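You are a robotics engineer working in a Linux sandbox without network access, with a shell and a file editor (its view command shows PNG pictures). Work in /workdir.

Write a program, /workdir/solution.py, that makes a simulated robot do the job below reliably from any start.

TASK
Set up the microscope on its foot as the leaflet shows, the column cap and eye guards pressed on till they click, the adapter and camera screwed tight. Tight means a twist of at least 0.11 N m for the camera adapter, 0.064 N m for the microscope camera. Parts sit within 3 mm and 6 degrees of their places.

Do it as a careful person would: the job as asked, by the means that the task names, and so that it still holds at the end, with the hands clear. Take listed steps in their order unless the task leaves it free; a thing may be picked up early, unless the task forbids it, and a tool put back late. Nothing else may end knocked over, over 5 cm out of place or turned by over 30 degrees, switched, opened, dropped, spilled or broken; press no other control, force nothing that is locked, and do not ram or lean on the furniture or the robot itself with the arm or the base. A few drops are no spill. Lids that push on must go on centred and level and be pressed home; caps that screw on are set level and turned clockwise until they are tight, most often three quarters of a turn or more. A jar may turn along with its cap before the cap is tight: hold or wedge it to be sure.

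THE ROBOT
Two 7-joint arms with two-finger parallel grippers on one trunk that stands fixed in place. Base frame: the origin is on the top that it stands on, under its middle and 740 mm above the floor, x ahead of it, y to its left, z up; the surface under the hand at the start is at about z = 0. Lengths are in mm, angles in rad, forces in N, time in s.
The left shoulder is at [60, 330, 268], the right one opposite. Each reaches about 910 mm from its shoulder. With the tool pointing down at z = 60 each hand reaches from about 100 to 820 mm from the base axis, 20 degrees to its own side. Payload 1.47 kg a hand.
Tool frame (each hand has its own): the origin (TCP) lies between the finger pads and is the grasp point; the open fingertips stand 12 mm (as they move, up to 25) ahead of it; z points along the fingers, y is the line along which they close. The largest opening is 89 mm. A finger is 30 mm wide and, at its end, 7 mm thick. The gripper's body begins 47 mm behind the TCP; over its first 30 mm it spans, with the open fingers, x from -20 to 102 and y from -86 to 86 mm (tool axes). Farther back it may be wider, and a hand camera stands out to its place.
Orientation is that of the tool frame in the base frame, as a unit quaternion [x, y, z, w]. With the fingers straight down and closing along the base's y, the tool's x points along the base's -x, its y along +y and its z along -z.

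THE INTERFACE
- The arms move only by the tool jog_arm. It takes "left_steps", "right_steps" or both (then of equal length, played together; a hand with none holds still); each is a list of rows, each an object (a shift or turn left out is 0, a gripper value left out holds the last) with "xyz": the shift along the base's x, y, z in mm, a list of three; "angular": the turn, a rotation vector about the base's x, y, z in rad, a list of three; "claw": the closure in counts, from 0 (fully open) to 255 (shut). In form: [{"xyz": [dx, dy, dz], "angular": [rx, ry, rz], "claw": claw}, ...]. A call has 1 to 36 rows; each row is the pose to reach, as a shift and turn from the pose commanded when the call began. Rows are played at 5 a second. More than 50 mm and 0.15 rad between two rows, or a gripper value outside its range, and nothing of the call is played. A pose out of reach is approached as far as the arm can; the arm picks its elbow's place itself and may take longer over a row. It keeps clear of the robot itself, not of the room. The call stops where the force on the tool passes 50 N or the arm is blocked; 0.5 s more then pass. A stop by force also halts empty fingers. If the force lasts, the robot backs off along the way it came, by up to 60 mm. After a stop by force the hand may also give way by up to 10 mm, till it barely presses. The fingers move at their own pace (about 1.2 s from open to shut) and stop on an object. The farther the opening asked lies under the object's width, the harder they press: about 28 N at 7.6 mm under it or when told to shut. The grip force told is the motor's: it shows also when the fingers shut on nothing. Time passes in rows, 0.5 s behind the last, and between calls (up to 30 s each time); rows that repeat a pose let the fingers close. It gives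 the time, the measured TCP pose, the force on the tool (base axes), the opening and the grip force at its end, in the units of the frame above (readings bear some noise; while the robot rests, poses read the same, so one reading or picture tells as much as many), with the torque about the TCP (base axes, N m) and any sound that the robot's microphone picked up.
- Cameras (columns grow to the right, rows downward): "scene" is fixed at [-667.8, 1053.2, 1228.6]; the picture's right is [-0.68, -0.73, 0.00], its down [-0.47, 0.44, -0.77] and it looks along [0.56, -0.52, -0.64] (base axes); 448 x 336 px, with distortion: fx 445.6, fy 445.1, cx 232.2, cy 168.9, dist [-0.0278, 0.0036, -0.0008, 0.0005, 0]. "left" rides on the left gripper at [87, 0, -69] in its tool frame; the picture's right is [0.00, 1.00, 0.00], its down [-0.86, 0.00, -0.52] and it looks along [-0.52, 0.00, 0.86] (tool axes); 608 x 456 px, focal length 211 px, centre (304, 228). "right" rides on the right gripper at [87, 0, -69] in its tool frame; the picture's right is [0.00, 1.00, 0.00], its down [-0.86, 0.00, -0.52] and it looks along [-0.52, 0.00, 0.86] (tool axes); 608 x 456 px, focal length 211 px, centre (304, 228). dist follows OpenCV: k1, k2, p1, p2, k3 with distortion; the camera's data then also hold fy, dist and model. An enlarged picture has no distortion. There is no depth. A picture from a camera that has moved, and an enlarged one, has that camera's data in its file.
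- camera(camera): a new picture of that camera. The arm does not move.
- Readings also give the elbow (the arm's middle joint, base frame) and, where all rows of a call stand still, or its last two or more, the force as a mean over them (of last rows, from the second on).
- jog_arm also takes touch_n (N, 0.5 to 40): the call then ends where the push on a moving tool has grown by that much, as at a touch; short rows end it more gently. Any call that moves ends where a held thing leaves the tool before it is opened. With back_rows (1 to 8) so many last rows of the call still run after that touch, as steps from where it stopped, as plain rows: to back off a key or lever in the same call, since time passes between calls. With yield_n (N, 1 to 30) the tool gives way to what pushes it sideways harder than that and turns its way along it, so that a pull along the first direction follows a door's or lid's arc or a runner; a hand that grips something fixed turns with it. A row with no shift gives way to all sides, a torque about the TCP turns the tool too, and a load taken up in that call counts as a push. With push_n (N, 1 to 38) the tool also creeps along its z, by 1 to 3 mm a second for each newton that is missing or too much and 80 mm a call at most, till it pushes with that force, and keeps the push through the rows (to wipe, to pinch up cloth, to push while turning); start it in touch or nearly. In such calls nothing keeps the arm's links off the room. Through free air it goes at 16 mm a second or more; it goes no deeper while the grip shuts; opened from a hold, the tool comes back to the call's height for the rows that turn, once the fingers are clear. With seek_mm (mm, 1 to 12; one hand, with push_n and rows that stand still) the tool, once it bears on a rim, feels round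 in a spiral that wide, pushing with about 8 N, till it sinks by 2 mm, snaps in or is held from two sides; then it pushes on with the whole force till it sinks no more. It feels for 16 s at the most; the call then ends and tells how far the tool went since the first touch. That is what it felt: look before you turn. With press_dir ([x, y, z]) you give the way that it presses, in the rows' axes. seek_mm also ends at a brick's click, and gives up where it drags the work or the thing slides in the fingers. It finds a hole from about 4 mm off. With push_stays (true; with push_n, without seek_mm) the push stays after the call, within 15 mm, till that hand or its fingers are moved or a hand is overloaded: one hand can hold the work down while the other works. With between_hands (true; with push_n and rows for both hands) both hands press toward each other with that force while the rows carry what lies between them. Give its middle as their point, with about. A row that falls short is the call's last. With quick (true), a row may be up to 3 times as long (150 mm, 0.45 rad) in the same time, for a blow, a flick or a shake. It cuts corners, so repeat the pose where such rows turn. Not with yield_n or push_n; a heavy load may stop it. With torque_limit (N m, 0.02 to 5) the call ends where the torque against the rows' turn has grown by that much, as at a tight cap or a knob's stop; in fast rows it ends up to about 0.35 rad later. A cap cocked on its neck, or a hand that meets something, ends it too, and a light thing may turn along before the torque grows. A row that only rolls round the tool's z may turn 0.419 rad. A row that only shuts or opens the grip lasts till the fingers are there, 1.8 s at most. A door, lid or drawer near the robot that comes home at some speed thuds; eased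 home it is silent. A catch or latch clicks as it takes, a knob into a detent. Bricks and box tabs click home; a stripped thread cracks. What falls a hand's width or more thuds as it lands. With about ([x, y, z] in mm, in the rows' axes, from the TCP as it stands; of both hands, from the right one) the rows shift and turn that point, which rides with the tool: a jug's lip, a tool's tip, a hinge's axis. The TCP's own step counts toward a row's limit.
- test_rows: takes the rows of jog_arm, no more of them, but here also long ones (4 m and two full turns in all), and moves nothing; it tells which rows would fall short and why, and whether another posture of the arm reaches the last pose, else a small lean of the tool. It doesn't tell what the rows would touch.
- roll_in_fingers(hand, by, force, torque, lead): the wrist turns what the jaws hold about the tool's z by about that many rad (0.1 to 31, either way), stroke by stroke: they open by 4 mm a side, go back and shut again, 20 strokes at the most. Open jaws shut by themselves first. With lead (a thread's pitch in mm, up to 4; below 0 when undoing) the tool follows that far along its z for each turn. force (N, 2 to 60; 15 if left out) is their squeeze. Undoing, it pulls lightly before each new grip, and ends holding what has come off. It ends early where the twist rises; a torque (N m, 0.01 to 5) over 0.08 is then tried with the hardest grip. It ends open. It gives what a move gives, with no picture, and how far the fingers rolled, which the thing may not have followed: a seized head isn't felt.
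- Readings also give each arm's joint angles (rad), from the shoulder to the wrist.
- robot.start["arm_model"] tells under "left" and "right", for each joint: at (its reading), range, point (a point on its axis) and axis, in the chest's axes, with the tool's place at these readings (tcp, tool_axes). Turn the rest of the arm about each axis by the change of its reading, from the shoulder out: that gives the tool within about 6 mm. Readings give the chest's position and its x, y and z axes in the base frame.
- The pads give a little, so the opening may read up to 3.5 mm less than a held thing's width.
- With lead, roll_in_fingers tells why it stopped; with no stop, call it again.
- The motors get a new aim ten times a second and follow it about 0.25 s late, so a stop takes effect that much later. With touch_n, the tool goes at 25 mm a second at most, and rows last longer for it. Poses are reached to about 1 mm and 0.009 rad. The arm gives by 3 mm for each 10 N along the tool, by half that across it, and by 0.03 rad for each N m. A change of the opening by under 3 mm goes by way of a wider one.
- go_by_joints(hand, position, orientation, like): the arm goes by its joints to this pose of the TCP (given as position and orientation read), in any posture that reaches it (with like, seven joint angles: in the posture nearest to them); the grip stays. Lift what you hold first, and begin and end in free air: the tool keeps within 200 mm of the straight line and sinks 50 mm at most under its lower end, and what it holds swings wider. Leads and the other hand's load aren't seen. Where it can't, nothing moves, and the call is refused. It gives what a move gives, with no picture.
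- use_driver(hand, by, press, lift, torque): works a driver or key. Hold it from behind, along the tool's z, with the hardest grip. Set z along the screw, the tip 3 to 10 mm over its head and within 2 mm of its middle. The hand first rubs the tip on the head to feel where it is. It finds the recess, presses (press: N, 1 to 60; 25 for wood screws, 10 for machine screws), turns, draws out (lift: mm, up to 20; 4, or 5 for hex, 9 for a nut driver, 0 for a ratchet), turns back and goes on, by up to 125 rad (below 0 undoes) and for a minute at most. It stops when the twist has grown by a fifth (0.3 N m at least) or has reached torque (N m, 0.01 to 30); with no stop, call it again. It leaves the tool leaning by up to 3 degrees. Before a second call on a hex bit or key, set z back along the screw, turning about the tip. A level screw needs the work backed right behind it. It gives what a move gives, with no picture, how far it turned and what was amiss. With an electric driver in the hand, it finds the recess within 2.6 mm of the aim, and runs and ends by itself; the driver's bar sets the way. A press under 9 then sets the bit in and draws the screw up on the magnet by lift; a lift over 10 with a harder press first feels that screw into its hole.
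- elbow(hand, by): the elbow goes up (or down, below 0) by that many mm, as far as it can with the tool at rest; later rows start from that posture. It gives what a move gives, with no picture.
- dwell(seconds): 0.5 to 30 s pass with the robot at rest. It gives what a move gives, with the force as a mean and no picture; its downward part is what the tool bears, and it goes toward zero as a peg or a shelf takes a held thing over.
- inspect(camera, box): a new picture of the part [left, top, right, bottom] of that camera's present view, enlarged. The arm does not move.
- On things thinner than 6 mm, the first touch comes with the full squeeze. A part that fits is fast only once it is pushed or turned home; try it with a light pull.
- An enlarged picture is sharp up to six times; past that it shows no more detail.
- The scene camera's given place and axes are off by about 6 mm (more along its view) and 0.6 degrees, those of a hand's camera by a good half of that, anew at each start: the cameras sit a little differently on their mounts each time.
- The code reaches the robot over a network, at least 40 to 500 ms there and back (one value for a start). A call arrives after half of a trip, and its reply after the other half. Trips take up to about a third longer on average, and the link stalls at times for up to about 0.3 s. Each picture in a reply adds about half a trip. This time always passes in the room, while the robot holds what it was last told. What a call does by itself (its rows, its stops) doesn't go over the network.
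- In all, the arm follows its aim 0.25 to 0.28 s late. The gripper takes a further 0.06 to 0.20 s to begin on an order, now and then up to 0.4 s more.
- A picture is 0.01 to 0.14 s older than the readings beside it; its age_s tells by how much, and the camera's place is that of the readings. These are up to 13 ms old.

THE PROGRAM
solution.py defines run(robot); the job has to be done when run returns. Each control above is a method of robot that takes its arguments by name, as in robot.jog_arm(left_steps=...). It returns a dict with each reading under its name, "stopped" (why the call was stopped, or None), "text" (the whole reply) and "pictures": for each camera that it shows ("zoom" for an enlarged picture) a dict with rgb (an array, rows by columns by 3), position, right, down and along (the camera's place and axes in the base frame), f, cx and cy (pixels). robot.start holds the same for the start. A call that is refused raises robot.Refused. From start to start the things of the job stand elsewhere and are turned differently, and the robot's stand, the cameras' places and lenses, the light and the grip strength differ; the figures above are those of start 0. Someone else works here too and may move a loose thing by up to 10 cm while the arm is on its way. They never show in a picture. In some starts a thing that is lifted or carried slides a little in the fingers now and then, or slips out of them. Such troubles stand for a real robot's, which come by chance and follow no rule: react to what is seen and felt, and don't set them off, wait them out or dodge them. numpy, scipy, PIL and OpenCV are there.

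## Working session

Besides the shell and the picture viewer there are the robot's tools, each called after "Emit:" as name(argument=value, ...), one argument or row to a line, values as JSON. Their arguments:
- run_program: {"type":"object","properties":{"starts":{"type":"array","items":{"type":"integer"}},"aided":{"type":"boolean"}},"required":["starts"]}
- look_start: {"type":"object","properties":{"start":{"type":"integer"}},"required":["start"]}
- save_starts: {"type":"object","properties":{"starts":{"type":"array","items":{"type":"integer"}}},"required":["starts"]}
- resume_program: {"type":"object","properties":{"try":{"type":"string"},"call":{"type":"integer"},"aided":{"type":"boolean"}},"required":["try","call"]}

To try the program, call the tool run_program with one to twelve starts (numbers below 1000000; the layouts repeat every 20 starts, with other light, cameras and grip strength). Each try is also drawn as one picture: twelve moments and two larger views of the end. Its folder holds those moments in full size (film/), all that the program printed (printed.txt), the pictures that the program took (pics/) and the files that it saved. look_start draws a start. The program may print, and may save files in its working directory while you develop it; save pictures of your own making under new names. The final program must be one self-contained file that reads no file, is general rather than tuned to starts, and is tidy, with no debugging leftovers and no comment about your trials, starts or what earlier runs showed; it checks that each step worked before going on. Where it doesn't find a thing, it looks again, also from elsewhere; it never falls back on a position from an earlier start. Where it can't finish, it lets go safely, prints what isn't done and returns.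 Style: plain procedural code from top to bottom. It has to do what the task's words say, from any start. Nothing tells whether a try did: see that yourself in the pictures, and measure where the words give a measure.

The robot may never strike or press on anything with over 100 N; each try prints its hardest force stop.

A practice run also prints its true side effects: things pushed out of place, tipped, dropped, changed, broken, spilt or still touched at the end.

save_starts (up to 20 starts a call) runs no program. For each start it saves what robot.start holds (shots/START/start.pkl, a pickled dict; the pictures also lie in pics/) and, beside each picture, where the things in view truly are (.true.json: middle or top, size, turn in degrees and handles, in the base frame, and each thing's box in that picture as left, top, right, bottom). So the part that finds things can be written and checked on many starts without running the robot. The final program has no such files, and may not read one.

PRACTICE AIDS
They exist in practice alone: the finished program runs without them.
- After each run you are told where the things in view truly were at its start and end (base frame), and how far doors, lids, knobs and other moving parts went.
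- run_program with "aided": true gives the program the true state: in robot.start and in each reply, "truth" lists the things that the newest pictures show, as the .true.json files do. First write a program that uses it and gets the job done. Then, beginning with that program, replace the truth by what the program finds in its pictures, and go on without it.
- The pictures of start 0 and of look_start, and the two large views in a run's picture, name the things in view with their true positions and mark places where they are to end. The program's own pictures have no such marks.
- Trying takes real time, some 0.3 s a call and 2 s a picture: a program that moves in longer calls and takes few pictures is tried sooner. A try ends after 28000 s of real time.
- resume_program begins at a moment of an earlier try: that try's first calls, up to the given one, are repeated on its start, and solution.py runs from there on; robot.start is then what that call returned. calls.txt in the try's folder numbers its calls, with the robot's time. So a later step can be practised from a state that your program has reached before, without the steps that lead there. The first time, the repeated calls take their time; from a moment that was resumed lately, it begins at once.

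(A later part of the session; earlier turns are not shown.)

```bash
cd /workdir && cat src/70_look.py
```

```text
# ------------------------------------------------------------------ getting about and looking

def tidy_elbow(robot, hand):
    """Raises an elbow that has swung out to the side."""
    if abs(readings[hand + '_joint angles'][2]) > 0.7:
        readings.update(robot.elbow(hand=hand, by=150))
        note('elbow', hand, np.array(readings[hand + '_joint angles']), np.array(readings[hand + '_elbow']))


def untangle(robot, hand):
    """Lifts a hand that is stuck, and takes it by its joints to its parking pose."""
    play(robot, hand, line(measured(hand), raised(hand, measured(hand), 400)))
    goal = shifted(parking(hand), [0, 0, 60])
    try:
        readings.update(robot.go_by_joints(hand=hand, position=goal[:3, 3].tolist(),
                                           orientation=Rotation.from_matrix(goal[:3, :3]).as_quat().tolist(),
                                           like=posture(hand, goal)[0].tolist()))
    except robot.Refused:
        readings.update(robot.elbow(hand=hand, by=150))
    note('untangled', hand, measured(hand), np.array(readings[hand + '_joint angles']))


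def park(robot, hand):
    if not parked(hand):
        tidy_elbow(robot, hand)
        if not play(robot, hand, route(hand, parking(hand)), 89):
            untangle(robot, hand)


def reachable(robot, hand, tool, way):
    """True if an empty hand can come in to a pose from way off; where not, later plans shun that pose."""
    park(robot, other_hand(hand))
    for _ in range(2):
        tidy_elbow(robot, hand)
        poses = route(hand, shifted(tool, way)) + line(shifted(tool, way), tool)
        reply = robot.test_rows(**rows_for(hand, poses[::-1][::len(poses) // 30 + 1][::-1]))
        if hand + ' hand would fall short' not in reply:
            return True
        note('UNREACHABLE', hand, tool, reply['text'][-260:])
        if parked(hand):
            break
        park(robot, hand)
    failures.append((hand, tool))
    return False


def travel(robot, hand, goal, gap=None, load=None):
    """Takes a hand to a goal, the other hand being parked first. True if it got there, with its load."""
    park(robot, other_hand(hand))
    for attempt in range(2):
        tidy_elbow(robot, hand)
        arrived = play(robot, hand, route(hand, goal, load), gap)
        if not arrived and not readings['stopped'] and apart(measured(hand), goal)[0] < 20:
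            arrived = play(robot, hand, line(measured(hand), goal, 10), gap)
        note('travel', hand, goal, arrived, readings['stopped'], measured(hand)[:3, 3] - goal[:3, 3], np.array(readings[hand + '_joint angles']))
        if arrived or attempt or 'force' in (readings['stopped'] or '') or load and not holding(hand, load):
            return arrived
        untangle(robot, hand)


def look(robot, hand, points=None):
    """A view from a hand's camera, enlarged to the given points."""
    size = np.array([304., 228.])
    view = {'hand': hand, 'tool': measured(hand), 'f': robot.start['pictures'][hand]['f'], 'centre': size - 0.5}
    centre, half = size, size
    if points is not None:
        pixels = np.clip(project(view, points)[0], 0, 2 * size)
        half = size * np.clip((np.ptp(pixels, axis=0) / 2 + 14) / size, 1 / 6, 1).max()
        centre = np.clip((pixels.min(0) + pixels.max(0)) / 2, half, 2 * size - half)
    picture = robot.inspect(camera=hand, box=np.append(centre - half, centre + half).tolist())['pictures']['zoom']
    return view_of(hand, picture, readings[hand + '_position'], readings[hand + '_finger_gap'])


def bounds(kind, pose, margin=0):
    """Points that enclose a part."""
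    return carry(pose, corners(kind) + margin * np.sign(corners(kind) - middle(kind)))


def neighbours(thing):
    """The kinds and poses of the other parts that may hide some of this one."""
    return [(other['kind'], other['pose']) for other in all_but(thing)
            if norm(centre_of(other) - centre_of(thing)) < 260 and not other['kind'] == thing['kind'] == 'foot']


def survey(robot):
    """Pictures of the whole table from both hands."""
    views = []
    for hand in HANDS:
        high = shifted(measured(hand), [0, 0, max(0, 320 - measured(hand)[2, 3])])
        play(robot, hand, line(measured(hand), high) + arc(hand, high, parking(hand)), 89)
        views.append(look(robot, hand))
    for hand in HANDS:
        side = SIDE[hand]
        for x, y, yaw in ((300, 243, -90), (490, 137, 90), (490, 487, 90)):
            goal = hanging(x, side * y, 320, side * yaw)
            play(robot, hand, arc(hand, measured(hand), goal) + [goal])
            views.append(look(robot, hand))
        if hand == HANDS[0]:
            play(robot, hand, arc(hand, measured(hand), parking(hand)))
    return views


def look_at(robot, hands, point, earlier):
    """Takes one of these hands to where its camera sees a point, from another side than the earlier poses.

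    Gives that hand, or None.
    """
    for _ in range(4):
        best = 9, None, None
        for hand, rise, away, yaw in itertools.product(hands, (0, 85, 175), (0, 80, 160, 240), range(0, 360, 30)):
            tool = hanging(point[0], point[1], max(215, point[2] + 110) + rise, yaw) @ frame(away - 20)
            cost = away / 200 + rise / 150 + 0.4 * parked(hand) + 2 * sum(1 + tool[:3, 0] @ T[:3, 0] for T in earlier)
            extra, found = best_stance(hand, tool[None], 89, 0 * UP, things, min(4, best[0] - cost))
            if found is not None:
                best = cost + extra, hand, tool
        _, hand, tool = best
        if hand is None:
            break
        if reachable(robot, hand, tool, 0 * UP):
            earlier.append(tool)
            return hand if travel(robot, hand, tool, 89) and play(robot, hand, [tool]) else None
    return None


def calibrate(robot, foot, far_views):
    """Finds how the cameras sit on their mounts, from far views and new close ones of the foot. True if that is it."""
    views = []
    for hand in HANDS[::-1]:
        earlier = []
        for _ in range(3):
            if look_at(robot, [hand], centre_of(foot), earlier):
                views.append(look(robot, hand, bounds('foot', foot['pose'], 5)))
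    if not views:
        return False
    fits = [[hunt_edges(view, 'foot', pose, pose, [6, 6, 5, 0.2, 0.2, 1.5]) for view in views]
            for pose in turned(foot['pose'], 2)]
    poses, supports = zip(*max(fits, key=lambda fits: sum(support for _, support in fits)))
    weights = np.repeat(supports, 3) ** 4
    # Where a view shows the foot follows from the foot's true place and from the shift of that view's camera.
    effects = np.block([[np.eye(3, 2)] + [-camera_pose(view)[:3, :3] * (view['hand'] == hand) for hand in HANDS]
                        for view in views])
    shifts = np.linalg.lstsq(effects * weights[:, None], np.ravel([pose[:3, 3] for pose in poses]) * weights)[0]
    mounts.update(left=MOUNT @ frame(*shifts[2:5]), right=MOUNT @ frame(*shifts[5:]))
    pose = frame(*shifts[:2], 0, np.degrees(turn_of(poses[np.argmax(supports)])[2]))
    foot['pose'], support = fit_resting(views + far_views, 'foot', pose, 3, with_mounts=True)
    note('calibrated', foot['pose'], support, supports, [inv(MOUNT) @ mounts[hand] for hand in HANDS])
    return support > SEEN


def get_to_know(robot):
    """Finds the table, the foot, the loose parts and what else is in the way. True if the foot was found."""
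    views = survey(robot)
    for hand in HANDS:
        learn_table_tint(hand, [view for view in views if view['hand'] == hand])
    find_table(views)
    for _, pose in spot(views, 'foot', np.eye(4), room['table'])[:3]:
        mounts.update(left=MOUNT, right=MOUNT)
        foot = {'kind': 'foot', 'pose': fit_resting(views, 'foot', pose, 7)[0], 'on': None}
        things[:] = [foot]
        map_clutter(views)
        if calibrate(robot, foot, views):
            built.append(foot)
            take_stock(views, 0.58, [0])
            take_stock(views, 0.42, [0, -20, 20, -40, 40])
            map_clutter(views)
            note(room['table'], [(thing['kind'], thing['pose']) for thing in things], [kind for kind in GRIPS if wanted(kind)])
            return True
    return False


def claims_in(view, kind, place):
    """Where the colours round a place suggest a part, in any rest, on the table or on the foot; the likeliest first."""
    region, claims = np.repeat(place[:2], 2) + [-190, 190, -190, 190], []
    known = [thing for thing in loose() if colour_fit([view], thing['kind'], thing['pose']) > 0.55]
    known += built if kind != 'foot' else []
    levels = {'foot': [0], 'board': [0, STAND, 18, 31]}.get(kind, [0, 18.5])
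    for level, rest in itertools.product(levels, rests(kind)[:1 if kind == 'foot' else None]):
        if level < 15 or norm(place[:2] - centre_of(built[0])[:2]) < 250:
            for score, pose in spot([view], kind, shifted(rest, level * UP), region, known)[:4]:
                thing = {'kind': kind, 'pose': pose, 'merit': score}
                beneath = np.append(centre_of(thing)[:2], level - 2)
                borne = level < 15 or any(distance_to(SHAPES[part['kind']], carry(inv(part['pose']), beneath)) < 3
                                          for part in built)
                if score > 0.5 and borne and not any(overlaps(thing, other) for other in known):
                    claims.append(thing)
    return sorted(claims, key=lambda claim: -claim['merit'])


def hunt_loose(view, thing, spread=(4, 4, 0.04, 0.02, 0.02, 6)):
    """Fits a loose part that has slid or turned on what it rests on."""
    return hunt_edges(view, thing['kind'], thing['pose'], frame(*centre_of(thing)), spread, neighbours(thing))


def confirm(views, guesses):
    """Of guesses at how a part rests, the pose that all the views bear out best, or None. It may lean on something."""
    best = 1.15, 0, None
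    for spread, handicap in (([4, 4, 0.04, 0.02, 0.02, 6], 0), ([3, 3, 3, 9, 9, 5], 0.08)):
        for guess, view in itertools.product(guesses if best[1] < 0.72 else [], views):
            kind, axes, others = guess['kind'], frame(*centre_of(guess)), neighbours(guess)
            pose = fit_edges(views, kind, hunt_loose(view, guess, spread)[0], axes, spread, 2, others)[0]
            supports = [fit_edges([one], kind, pose, axes, np.repeat([0.3, 0.1], 3), 1.2, others)[1] for one in views]
            support = min(supports) - handicap
            merit = support + colour_fit(views, kind, pose)
            note('  confirm', pose, support, merit)
            if support > 0.45 and merit > best[0] and bounds(kind, pose)[:, 2].min() > -2.5:
                best = merit, support, pose
    return best[2]


def recognise(robot, hand, kind, place):
    """Looks round a place for a part from where a hand is. Gives a pose that a second look confirms, or None."""
    claims, finds = claims_in(look(robot, hand), kind, place), []
    while claims and len(finds) < 3 and not any(merit > 1.5 for merit, *_ in finds):
        near = [claim for claim in claims if norm(centre_of(claim) - centre_of(claims[0])) < 1.3 * radius(kind)]
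        claims = [claim for claim in claims if all(claim is not other for other in near)]
        view = look(robot, hand, bounds(kind, near[0]['pose'], 12))
        for claim in near[:7]:
            claim['pose'], support = hunt_loose(view, claim)
            claim['merit'] += support
        near = sorted(near[:7], key=lambda claim: -claim['merit'])
        note('recognise', kind, [(claim['pose'], claim['merit']) for claim in near])
        finds.append((near[0]['merit'], view, near[:4]))
    for merit, view, guesses in sorted(finds, key=lambda find: -find[0])[:2]:
        hand = merit > 1 and look_at(robot, HANDS, centre_of(guesses[0]), [view['tool']])
        pose = confirm([view, look(robot, hand, bounds(kind, guesses[0]['pose'], 12))], guesses) if hand else None
        if pose is not None:
            return pose
    return None


def shift_fitted(thing, change):
    """Moves a fitted part, and all that is built on it."""
    thing['pose'] = change @ thing['pose']
    for other in things:
        if other.get('on') is thing:
            shift_fitted(other, change)


def search(robot, kind, place, hand=None):
    """Looks for a part at a place, first from where a hand is, then from other sides and all over the table."""
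    x0, x1, y0, y1 = np.clip(room['table'], [0, 0, -800, -800], 800)
    grid = itertools.product(np.linspace(x0 + 100, x1 - 140, 3), np.linspace(y0 + 100, y1 - 100, 6))
    earlier = []
    for k, point in enumerate([place[:2]] * 3 + sorted(map(np.array, grid), key=lambda point: norm(point - place[:2]))):
        if k or not hand:
            hand = look_at(robot, HANDS, np.append(point, 0), earlier if k < 3 else [])
        pose = recognise(robot, hand, kind, point) if hand else None
        if pose is None:
            continue
        if kind == 'foot':
            shift_fitted(built[0], pose @ inv(built[0]['pose']))
        else:
            found = {'kind': kind, 'pose': pose}
            things[:] = [thing for thing in things if 'on' in thing or not overlaps(found, thing)] + [found]
            room['clutter'][norm(GRID - centre_of(found)[:2]) < radius(kind) + 25] = 0
        return True
    return False


def measure_fitted(view, thing):
    """Brings a fitted part's pose up to date, after that of the part that bears it. True if it was seen."""
    for part in filter(None, (thing['on'], thing)):
        axes = part['pose'] @ frame(*middle(part['kind']))
        pose, support = hunt_edges(view, part['kind'], part['pose'], axes, [1.6, 1.6, 0.8, 0.6, 0.6, 1.5],
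                                   neighbours(part))
        note('  measured', part['kind'], inv(axes) @ pose @ frame(*middle(part['kind'])), support)
        if support > SEEN:
            shift_fitted(part, pose @ inv(part['pose']))
    return support > SEEN


def measure_held(view, thing):
    """Measures how a part lies between the fingers, where it may have slid down. True if it was seen."""
    best = SEEN, None
    for sag, handicap in ((0, 0), (16, 0.08)):
        if best[0] < 0.7:
            start, axes = (shifted(view['tool'] @ T, -sag * UP) for T in (thing['held'], frame(z=12)))
            pose, support = hunt_edges(view, thing['kind'], start, axes, [4, 0.4, 6, 0.3, 8, 0.5])
            note('  held', thing['kind'], inv(view['tool']) @ pose @ inv(thing['held']), support)
            if support - handicap > best[0]:
                best = support - handicap, pose
    if best[1] is not None:
        thing.update(pose=best[1], held=inv(view['tool']) @ best[1])
    return best[1] is not None


def measure_seated(view, thing, step):
    """Looks for a part in its seat or on the way into it. True if it was seen."""
    seat, fits = seat_of(step), []
    for lift, spread in [(0, np.ones(6))] + [(z, [1.5, 1.5, 3, 2, 2, 2]) for z in np.arange(2, step['depth'] + 4, 7)]:
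        pose = seat @ frame(z=lift)
        axes = pose @ frame(*middle(thing['kind']))
        fits.append(hunt_edges(view, thing['kind'], pose, axes, spread, neighbours(thing)))
        if fits[-1][1] > 0.72:
            break
    pose, support = max(fits, key=lambda fit: fit[1])
    note('  seated', thing['kind'], inv(seat) @ pose, support)
    if support > SEEN:
        thing.update(pose=pose, way=seat[:3, 2] * max(step['depth'] + HOVER - (inv(seat) @ pose)[2, 3], 50))
    return support > SEEN
```

```bash
cd /workdir && cat src/80_job.py
```

```text
# ------------------------------------------------------------------ handling

def grip_to(robot, hand, gap):
    play(robot, hand, [measured(hand)], gap)


def shut_on(robot, hand, width):
    """Shuts the fingers. True if they met something of that width."""
    grip_to(robot, hand, 0)
    return -4 < readings[hand + '_finger_gap'] - width < 3


def let_go(robot, hand, thing, way):
    """Opens the fingers a little and draws the hand back by way."""
    grip_to(robot, hand, min(89, max(thing['width'], readings[hand + '_finger_gap']) + 10))
    thing.pop('held', None)
    goal = shifted(measured(hand), way)
    play(robot, hand, line(measured(hand), goal, 15) + [goal])


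def sighted(robot, hand, thing):
    """Measures a loose part from just above it; if it has gone, looks for it. True if it is about where it was."""
    kind = thing['kind']
    pose, support = hunt_loose(look(robot, hand, bounds(kind, thing['pose'], 3)), thing)
    note('seen', kind, pose, support, apart(pose, thing['pose']))
    if support < (0.42 if norm(carry(pose, middle(kind)) - centre_of(thing)) < 2 else SEEN):
        forget(thing)
        search(robot, kind, centre_of(thing), hand)
        return False
    if SYMMETRY[kind] > 4 and abs(pose[2, 2]) > 0.95:
        pose = pose @ frame(yaw=-np.degrees(turn_of(inv(thing['pose']) @ pose)[2]))
    distance, angle = apart(pose, thing['pose'])
    thing['pose'] = pose
    return distance < 6 and angle < 10


def take(robot, plan):
    """Goes to a part, grips it and lifts it; one that slides at once is put back. True if the hand holds it."""
    hand, thing = plan['hand'], plan['thing']
    kind, way = thing['kind'], way_out(thing)
    thing.update(pose=plan['start'], width=plan['width'])
    tool = thing['pose'] @ plan['tool']
    if not travel(robot, hand, shifted(tool, way), plan['gap']):
        failures.append((hand, tool))
        return False
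    settle(robot, hand, shifted(tool, way), 3)
    if 'way' not in thing and not sighted(robot, hand, thing):
        return False
    tool = thing['pose'] @ plan['tool']
    above = shifted(tool, way)
    if kind == 'board' and abs(thing['pose'][2, 3] - STAND) > 3:
        play(robot, hand, line(measured(hand), above) + line(above, shifted(tool, -2.5 * UP), 3), touch_n=3)
    elif play(robot, hand, line(measured(hand), above) + line(above, tool, 5), touch_n=6):
        settle(robot, hand, tool, 1.2)
    if apart(measured(hand), tool)[0] < 4 and shut_on(robot, hand, plan['width']):
        gap, thing['held'] = readings[hand + '_finger_gap'], inv(measured(hand)) @ thing['pose']
        thing['held'][1, 3] = inv(plan['tool'])[1, 3]
        note('gripped', measured(hand)[:3, 3] - tool[:3, 3], readings[hand + '_finger_gap'], readings[hand + '_grasp_force'], np.array(readings[hand + '_ft_force']))
        play(robot, hand, line(tool, shifted(tool, thing.pop('way', 30 * UP)), 10))
        if readings[hand + '_finger_gap'] > gap - 1.5:
            return True
        if holding(hand, thing):
            play(robot, hand, line(measured(hand), tool, 3), touch_n=3)
    note('MISSED', kind, readings['stopped'], measured(hand)[:3, 3] - tool[:3, 3], readings[hand + '_finger_gap'])
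    failures.extend([(hand, tool), (kind, plan['tool'])])
    let_go(robot, hand, thing, (above - measured(hand))[:3, 3])
    thing.pop('way', None)
    return False


def set_down(robot, hand, thing, pose):
    """Stands a held part on the table in a pose, feeling for the table. True if it did."""
    if not travel(robot, hand, shifted(pose, [0, 0, 35]) @ inv(thing['held']), load=thing):
        failures.append((hand, pose @ inv(thing['held'])))
        return False
    play(robot, hand, [measured(hand)])
    measure_held(look(robot, hand, bounds(thing['kind'], measured(hand) @ thing['held'], 6)), thing)
    above, below = (shifted(pose, [0, 0, z]) @ inv(thing['held']) for z in (20, -4))
    play(robot, hand, line(measured(hand), above, 8) + line(above, below, 2.5), touch_n=4)
    note('set down', thing['kind'], measured(hand) @ thing['held'], measured(hand)[2, 3] - below[2, 3] - 4, said())
    if not holding(hand, thing):
        return False
    if measured(hand)[2, 3] > below[2, 3] + 16:
        failures.append((hand, below))
        room['clutter'][norm(GRID - carry(pose, middle(thing['kind']))[:2]) < 40] = 30
        return False
    thing['pose'] = pose
    let_go(robot, hand, thing, -50 * measured(hand)[:3, 2])
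    return True


def put_aside(robot, hand, thing):
    """Sets a held part on a free spot, the same way up; failing that, lowers it till it touches something."""
    thing['pose'] = measured(hand) @ thing['held']
    for place in free_spots(thing):
        if holding(hand, thing):
            poses = resting_at(thing, place)
            _, k = best_stance(hand, poses @ inv(thing['held']), thing['width'] + 10, 40 * UP, all_but(thing), 12)
            if k is not None:
                set_down(robot, hand, thing, poses[k])
    if holding(hand, thing):
        play(robot, hand, line(measured(hand), shifted(measured(hand), -measured(hand)[2, 3] * UP), 5), touch_n=3)


def retrace(robot, hand, way):
    """Takes a hand back to the start of the way that it came in by."""
    nearest = np.argmin([sum(apart(measured(hand), pose)) for pose in way])
    play(robot, hand, way[nearest::-1])


def hand_over(robot, plan):
    """Passes a part to the other hand, which takes it by its top. Gives the hand that has it then."""
    giver, taker, thing, second = plan['hand'], other_hand(plan['hand']), plan['thing'], plan['second']
    tool = plan['end'] @ plan['tool']
    ways = {giver: offering(giver, tool)}
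    ways[giver] += line(ways[giver][-1], tool, 25)
    if not travel(robot, giver, ways[giver][0], load=thing):
        return giver
    if play(robot, giver, ways[giver] + [tool]) and holding(giver, thing):
        thing['pose'] = measured(giver) @ thing['held']
        measure_held(look(robot, giver, bounds(thing['kind'], thing['pose'], 8)), thing)
        goal = thing['pose'] @ second['tool']
        ways[taker] = offering(taker, goal)
        if play(robot, taker, route(taker, ways[taker][0]) + ways[taker], min(89, second['width'] + 14)):
            ways[taker] += line(ways[taker][-1], goal, 5)
            if holding(giver, thing) and play(robot, taker, line(measured(taker), goal, 5), touch_n=4):
                settle(robot, taker, goal, 1)
                if shut_on(robot, taker, second['width']):
                    thing.update(held=inv(measured(taker)) @ thing['pose'], width=second['width'])
                    giver, taker = taker, giver
        note('HANDOVER', giver != plan['hand'], inv(goal) @ measured(other_hand(plan['hand'])), said())
        grip_to(robot, taker, min(89, readings[taker + '_finger_gap'] + 14))
        retrace(robot, taker, ways[taker])
        park(robot, taker)
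    if giver == plan['hand']:
        failures.extend([(giver, tool), (thing['kind'], second['tool'])])
    retrace(robot, giver, ways[giver])
    return giver


def clicked():
    """True if a click has been heard since this was last asked."""
    return 'snap' in readings.pop('heard', '')


def press(robot, hand, axis, force, **options):
    """Pushes against an axis' direction. True if a click was heard."""
    play(robot, hand, [measured(hand)] * 7, push_n=force, press_dir=(-axis).tolist(), **options)
    return clicked()


def screw_on(robot, hand, thing, step):
    """Turns a held part clockwise in strokes. True once it has run home and twice resisted with the step's torque."""
    resisted, total = False, 0
    for _ in range(14):
        start = measured(hand)
        part = start @ thing['held']
        onward, _ = roll_left(hand)
        angles = np.arange(0.05, 0.8, 0.05) if resisted else np.arange(0.08, min(np.pi, onward - 0.3), 0.08)
        poses = [part @ frame(yaw=-np.degrees(angle)) @ inv(thing['held']) for angle in angles]
        play(robot, hand, poses, push_n=5, torque_limit=step['torque'])
        total += apart(start, measured(hand))[1]
        note('turned', apart(start, measured(hand))[1], total, measured(hand), np.array(readings[hand + '_wrist_torque']), np.array(readings[hand + '_ft_force']), roll_left(hand), said())
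        stopped = 'torque' in (readings['stopped'] or '')
        if stopped and resisted and total > 270:
            return True
        resisted = stopped
        grip_to(robot, hand, 72)
        part = measured(hand) @ thing['held']
        onward, back = roll_left(hand)
        quarters = min(np.pi * (onward < 3.5), -back - 0.3) // (np.pi / 2)
        angles = np.arange(0, 90 * quarters + 1, 7.5)
        play(robot, hand, [part @ frame(yaw=angle) @ inv(thing['held']) for angle in angles])
        grip_to(robot, hand, 0)
        if not holding(hand, thing):
            break
    return False


def to_go(hand, thing, step):
    """How far a held part stands before the place where it is to be let go."""
    return (inv(seat_of(step)) @ measured(hand) @ thing['held'])[2, 3] - step.get('short', 0)


def work_in(robot, hand, thing, step):
    """Pushes a part that has met its seat further in, feeling for the way where it stalls. True if it clicked."""
    axis, click, stalls = seat_of(step)[:3, 2], False, 0
    while holding(hand, thing) and not click and to_go(hand, thing, step) > 1.2 and stalls < 2:
        before = to_go(hand, thing, step)
        if stalls == 0:
            guided = 6 < before < step['depth'] - 8
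            click = press(robot, hand, axis, 8, **({'yield_n': 1} if guided else {}))
        elif before > 1.5 + step.get('thread', 0) and step['depth'] > 3:
            click = press(robot, hand, axis, step['force'], seek_mm=3)
        note('seek' if stalls else 'push', *where(hand, thing, step))
        stalls = stalls + 1 if to_go(hand, thing, step) > before - 1 else 0
    return click


def insert(robot, hand, thing, step):
    """Lowers a held part into its seat and presses or screws it home. True if it is."""
    axis, home = seat_of(step)[:3, 2], seat_of(step) @ inv(thing['held'])
    start, entered, stop = (shifted(home, axis * z)
                            for z in (step['depth'] + 3.5, step['depth'] - 5, step.get('short', -3)))
    play(robot, hand, line(measured(hand), start, 6))
    settle(robot, hand, start, 0.7)
    note('aligned', *where(hand, thing, step))
    readings.pop('heard', None)
    play(robot, hand, line(start, entered, 1.5) + line(entered, stop, 5), touch_n=5)
    note('touch', *where(hand, thing, step))
    click = clicked() or work_in(robot, hand, thing, step)
    for force in (step['force'], step['force'] + 6):
        if 'click' in step and not click and holding(hand, thing):
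            click = press(robot, hand, axis, force)
            note('press', *where(hand, thing, step))
    if not holding(hand, thing):
        return False
    if 'click' in step:
        return click
    if 'torque' in step:
        return to_go(hand, thing, step) < step['thread'] + 1.5 and screw_on(robot, hand, thing, step)
    if to_go(hand, thing, step) > 1.5:
        measure_held(look(robot, hand, bounds(thing['kind'], measured(hand) @ thing['held'], 6)), thing)
    return -3 < to_go(hand, thing, step) < 1.5


def put(robot, hand, thing, step):
    """Brings a held part to its place on the part that bears it, and fits it. True if that worked."""
    lift = frame(z=step['depth'] + HOVER)
    if not travel(robot, hand, seat_of(step) @ lift @ inv(thing['held']), load=thing):
        return False
    for _ in range(3):
        play(robot, hand, [measured(hand)])
        thing['pose'] = measured(hand) @ thing['held']
        mouth = carry(seat_of(step) @ lift, corners(thing['kind']) * [1.4, 1.4, 0] - [0, 0, 30])
        view = look(robot, hand, np.vstack([bounds(thing['kind'], thing['pose'], 3), mouth]))
        if not (holding(hand, thing) and measure_held(view, thing) and measure_fitted(view, built[step['on']])):
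            break
        if insert(robot, hand, thing, step):
            return True
        if not holding(hand, thing):
            break
        rise = step['depth'] + HOVER - step.get('short', 0) - to_go(hand, thing, step)
        play(robot, hand, line(measured(hand), shifted(measured(hand), seat_of(step)[:3, 2] * rise), 5), yield_n=1)
    return False


def in_place(thing, seat, slack):
    """True if a part lies within slack mm and twice as many degrees of its seat."""
    off, point = inv(seat) @ thing['pose'], middle(thing['kind'])
    lean = np.degrees(np.arccos(min(off[2, 2], 1)))
    angle = lean if SYMMETRY[thing['kind']] > 2 else apart(seat, thing['pose'])[1]
    return norm(carry(off, point) - point) < slack and angle < 2 * slack


def seated(robot, hand, thing, step, last, slack):
    """Looks at a seat after the hand has left it, and again from another side unless the part sits home.

    Gives whether it does, or None if it isn't seen there.
    """
    verdict = None
    for again in (False, True):
        hand = look_at(robot, HANDS, seat_of(step)[:3, 3], [measured(hand)]) if again else hand
        if hand and not verdict:
            view = look(robot, hand, np.vstack([bounds(thing['kind'], seat_of(step), 8), bounds(thing['kind'], last)]))
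            thing['pose'] = thing['pose'] if verdict is False else seat_of(step)
            measure_fitted(view, built[step['on']])
            if measure_seated(view, thing, step):
                verdict = in_place(thing, seat_of(step), slack)
        if verdict:
            break
    return verdict


def check_foot(robot):
    """Makes sure that the foot stands where it is thought to, and finds it again if not."""
    foot = built[0]
    hand = look_at(robot, HANDS, centre_of(foot), [])
    if hand and not measure_fitted(look(robot, hand, bounds('foot', foot['pose'], 5)), foot):
        search(robot, 'foot', centre_of(foot), hand)


def next_carry(robot, step):
    """The easiest carry toward a step that the arm can really make, or None."""
    for _ in range(20):
        plan = plan_step(step)
        note('PLAN', step['kind'], plan['cost'], plan.get('hand'), plan.get('tool'), plan.get('relay') and (plan['thing']['kind'], plan['end']), 'second' in plan and (plan['width'], plan['second']['width'], plan['second']['tool'], plan['end']))
        if 'hand' not in plan:
            break
        if (('second' in plan or reachable(robot, plan['hand'], plan['end'] @ plan['tool'], plan['way_in']))
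                and reachable(robot, plan['hand'], plan['start'] @ plan['tool'], way_out(plan['thing']))):
            return plan
    return None


def carry_out(robot, plan, step):
    """Makes one planned carry and sees what came of it. True if the step's part then sits in its place."""
    hand, thing, fitted = plan['hand'], plan['thing'], False
    if 'second' in plan:
        hand = hand_over(robot, plan)
    elif 'relay' in plan:
        set_down(robot, hand, thing, plan['end'])
    else:
        fitted = put(robot, hand, thing, step)
    if not fitted and holding(hand, thing):
        failures.append((hand, plan['end'] @ plan['tool']))
        put_aside(robot, hand, thing)
        if 'held' not in thing and 'second' not in plan:
            check_foot(robot)
    if 'held' not in thing:
        return False
    last = measured(hand) @ thing['held']
    note('RELEASE' if fitted else 'LOST', last, readings[hand + '_finger_gap'], said())
    let_go(robot, hand, thing, 55 * (seat_of(step)[:3, 2] if fitted else UP))
    if thing['kind'] == step['kind'] and norm((last - seat_of(step))[:2, 3]) < 60:
        home = seated(robot, hand, thing, step, last, 4 if fitted else 2.5)
        fast = fitted if 'click' in step or 'torque' in step else home
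        if fast:
            thing['on'] = built[step['on']]
            built.append(thing)
            return True
        if home is not None:
            return False
    forget(thing)
    search(robot, thing['kind'], last[:3, 3], hand)
    return False


def do_step(robot, step):
    """Fits the part of one step, trying again as things turn out. True if it sits in its place."""
    kind, place, puzzled = step['kind'], centre_of(built[0]), False
    failures.clear()
    for _ in range(12):
        if not loose(kind) and not search(robot, kind, place):
            break
        plan = next_carry(robot, step)
        if plan:
            if take(robot, plan) and carry_out(robot, plan, step):
                return True
        elif puzzled:
            break
        else:
            puzzled, place = True, centre_of(loose(kind)[0])
            forget(loose(kind)[0])
            failures.clear()
            search(robot, kind, place)
    return False


# ------------------------------------------------------------------ the job

# The leaflet's steps after the foot: each part, the number of the step whose part bears it (the foot is 0), its seat
# on that part, how far before the seat the two first meet, and the push that brings it home. A part may have to click,
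# or be screwed down a thread of so many mm to a torque. The sleeve slides the last of its way ('short') by itself,
# as the column would meet the gripper.
STEPS = [{'kind': 'clamp', 'on': 0, 'seat': frame(0, -15, 18), 'depth': 2, 'force': 10},
         {'kind': 'board', 'on': 1, 'seat': frame(z=12.5), 'depth': 2.5, 'force': 5},
         {'kind': 'lamp', 'on': 0, 'seat': frame(-64, -15, 18), 'depth': 13.3, 'force': 15},
         {'kind': 'lamp', 'on': 0, 'seat': frame(64, -15, 18, 180), 'depth': 13.3, 'force': 15},
         {'kind': 'column', 'on': 0, 'seat': frame(0, 80, 18), 'depth': 60, 'force': 15},
         {'kind': 'sleeve', 'on': 5, 'seat': frame(z=60), 'depth': 134, 'force': 10, 'short': 48},
         {'kind': 'bracket', 'on': 5, 'seat': frame(z=96), 'depth': 98, 'force': 15},
         {'kind': 'cap', 'on': 5, 'seat': frame(z=186), 'depth': 8, 'force': 20, 'click': True},
         {'kind': 'zoom', 'on': 7, 'seat': frame(0, -95, -11.7), 'depth': 30, 'force': 12},
         {'kind': 'head', 'on': 9, 'seat': frame(z=83), 'depth': 13, 'force': 12},
         {'kind': 'eyepiece', 'on': 10, 'seat': TUBES[0] @ frame(z=-20), 'depth': 20, 'force': 12},
         {'kind': 'eyepiece', 'on': 10, 'seat': TUBES[1] @ frame(z=-20), 'depth': 20, 'force': 12},
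         {'kind': 'guard', 'on': 11, 'seat': frame(z=44), 'depth': 5, 'force': 16, 'click': True},
         {'kind': 'guard', 'on': 12, 'seat': frame(z=44), 'depth': 5, 'force': 16, 'click': True},
         {'kind': 'adapter', 'on': 10, 'seat': frame(0, 22.4, 50), 'depth': 5, 'force': 8, 'thread': 3, 'torque': 0.15},
         {'kind': 'camera', 'on': 15, 'seat': frame(z=27.4, yaw=-4), 'depth': 7.1, 'force': 8, 'thread': 3,
          'torque': 0.09}]


def clear_hands(robot):
    """Puts down whatever a hand still holds, and parks both."""
    for hand in sorted(HANDS, key=parked):
        for thing in loose():
            if holding(hand, thing):
                put_aside(robot, hand, thing)
        park(robot, hand)


def assemble(robot):
    """Finds the parts and fits one after the other, as far as that works."""
    if not get_to_know(robot):
        return
    for kind in filter(wanted, SHAPES):
        search(robot, kind, centre_of(built[0]))
    for step in STEPS:
        if not do_step(robot, step):
            return


def run(robot):
    for store in (readings, mounts, table_tints, things, built, room, failures):
        store.clear()
    readings.update(robot.start)
    mounts.update(left=MOUNT, right=MOUNT)
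    try:
        assemble(robot)
    except robot.Refused as reason:
        print('The robot refused a call:', reason)
    if built:
        clear_hands(robot)
    undone = (['foot'] + [step['kind'] for step in STEPS])[len(built):]
    print('Not done: ' + ', '.join(undone) if undone else 'The microscope is set up.')
```

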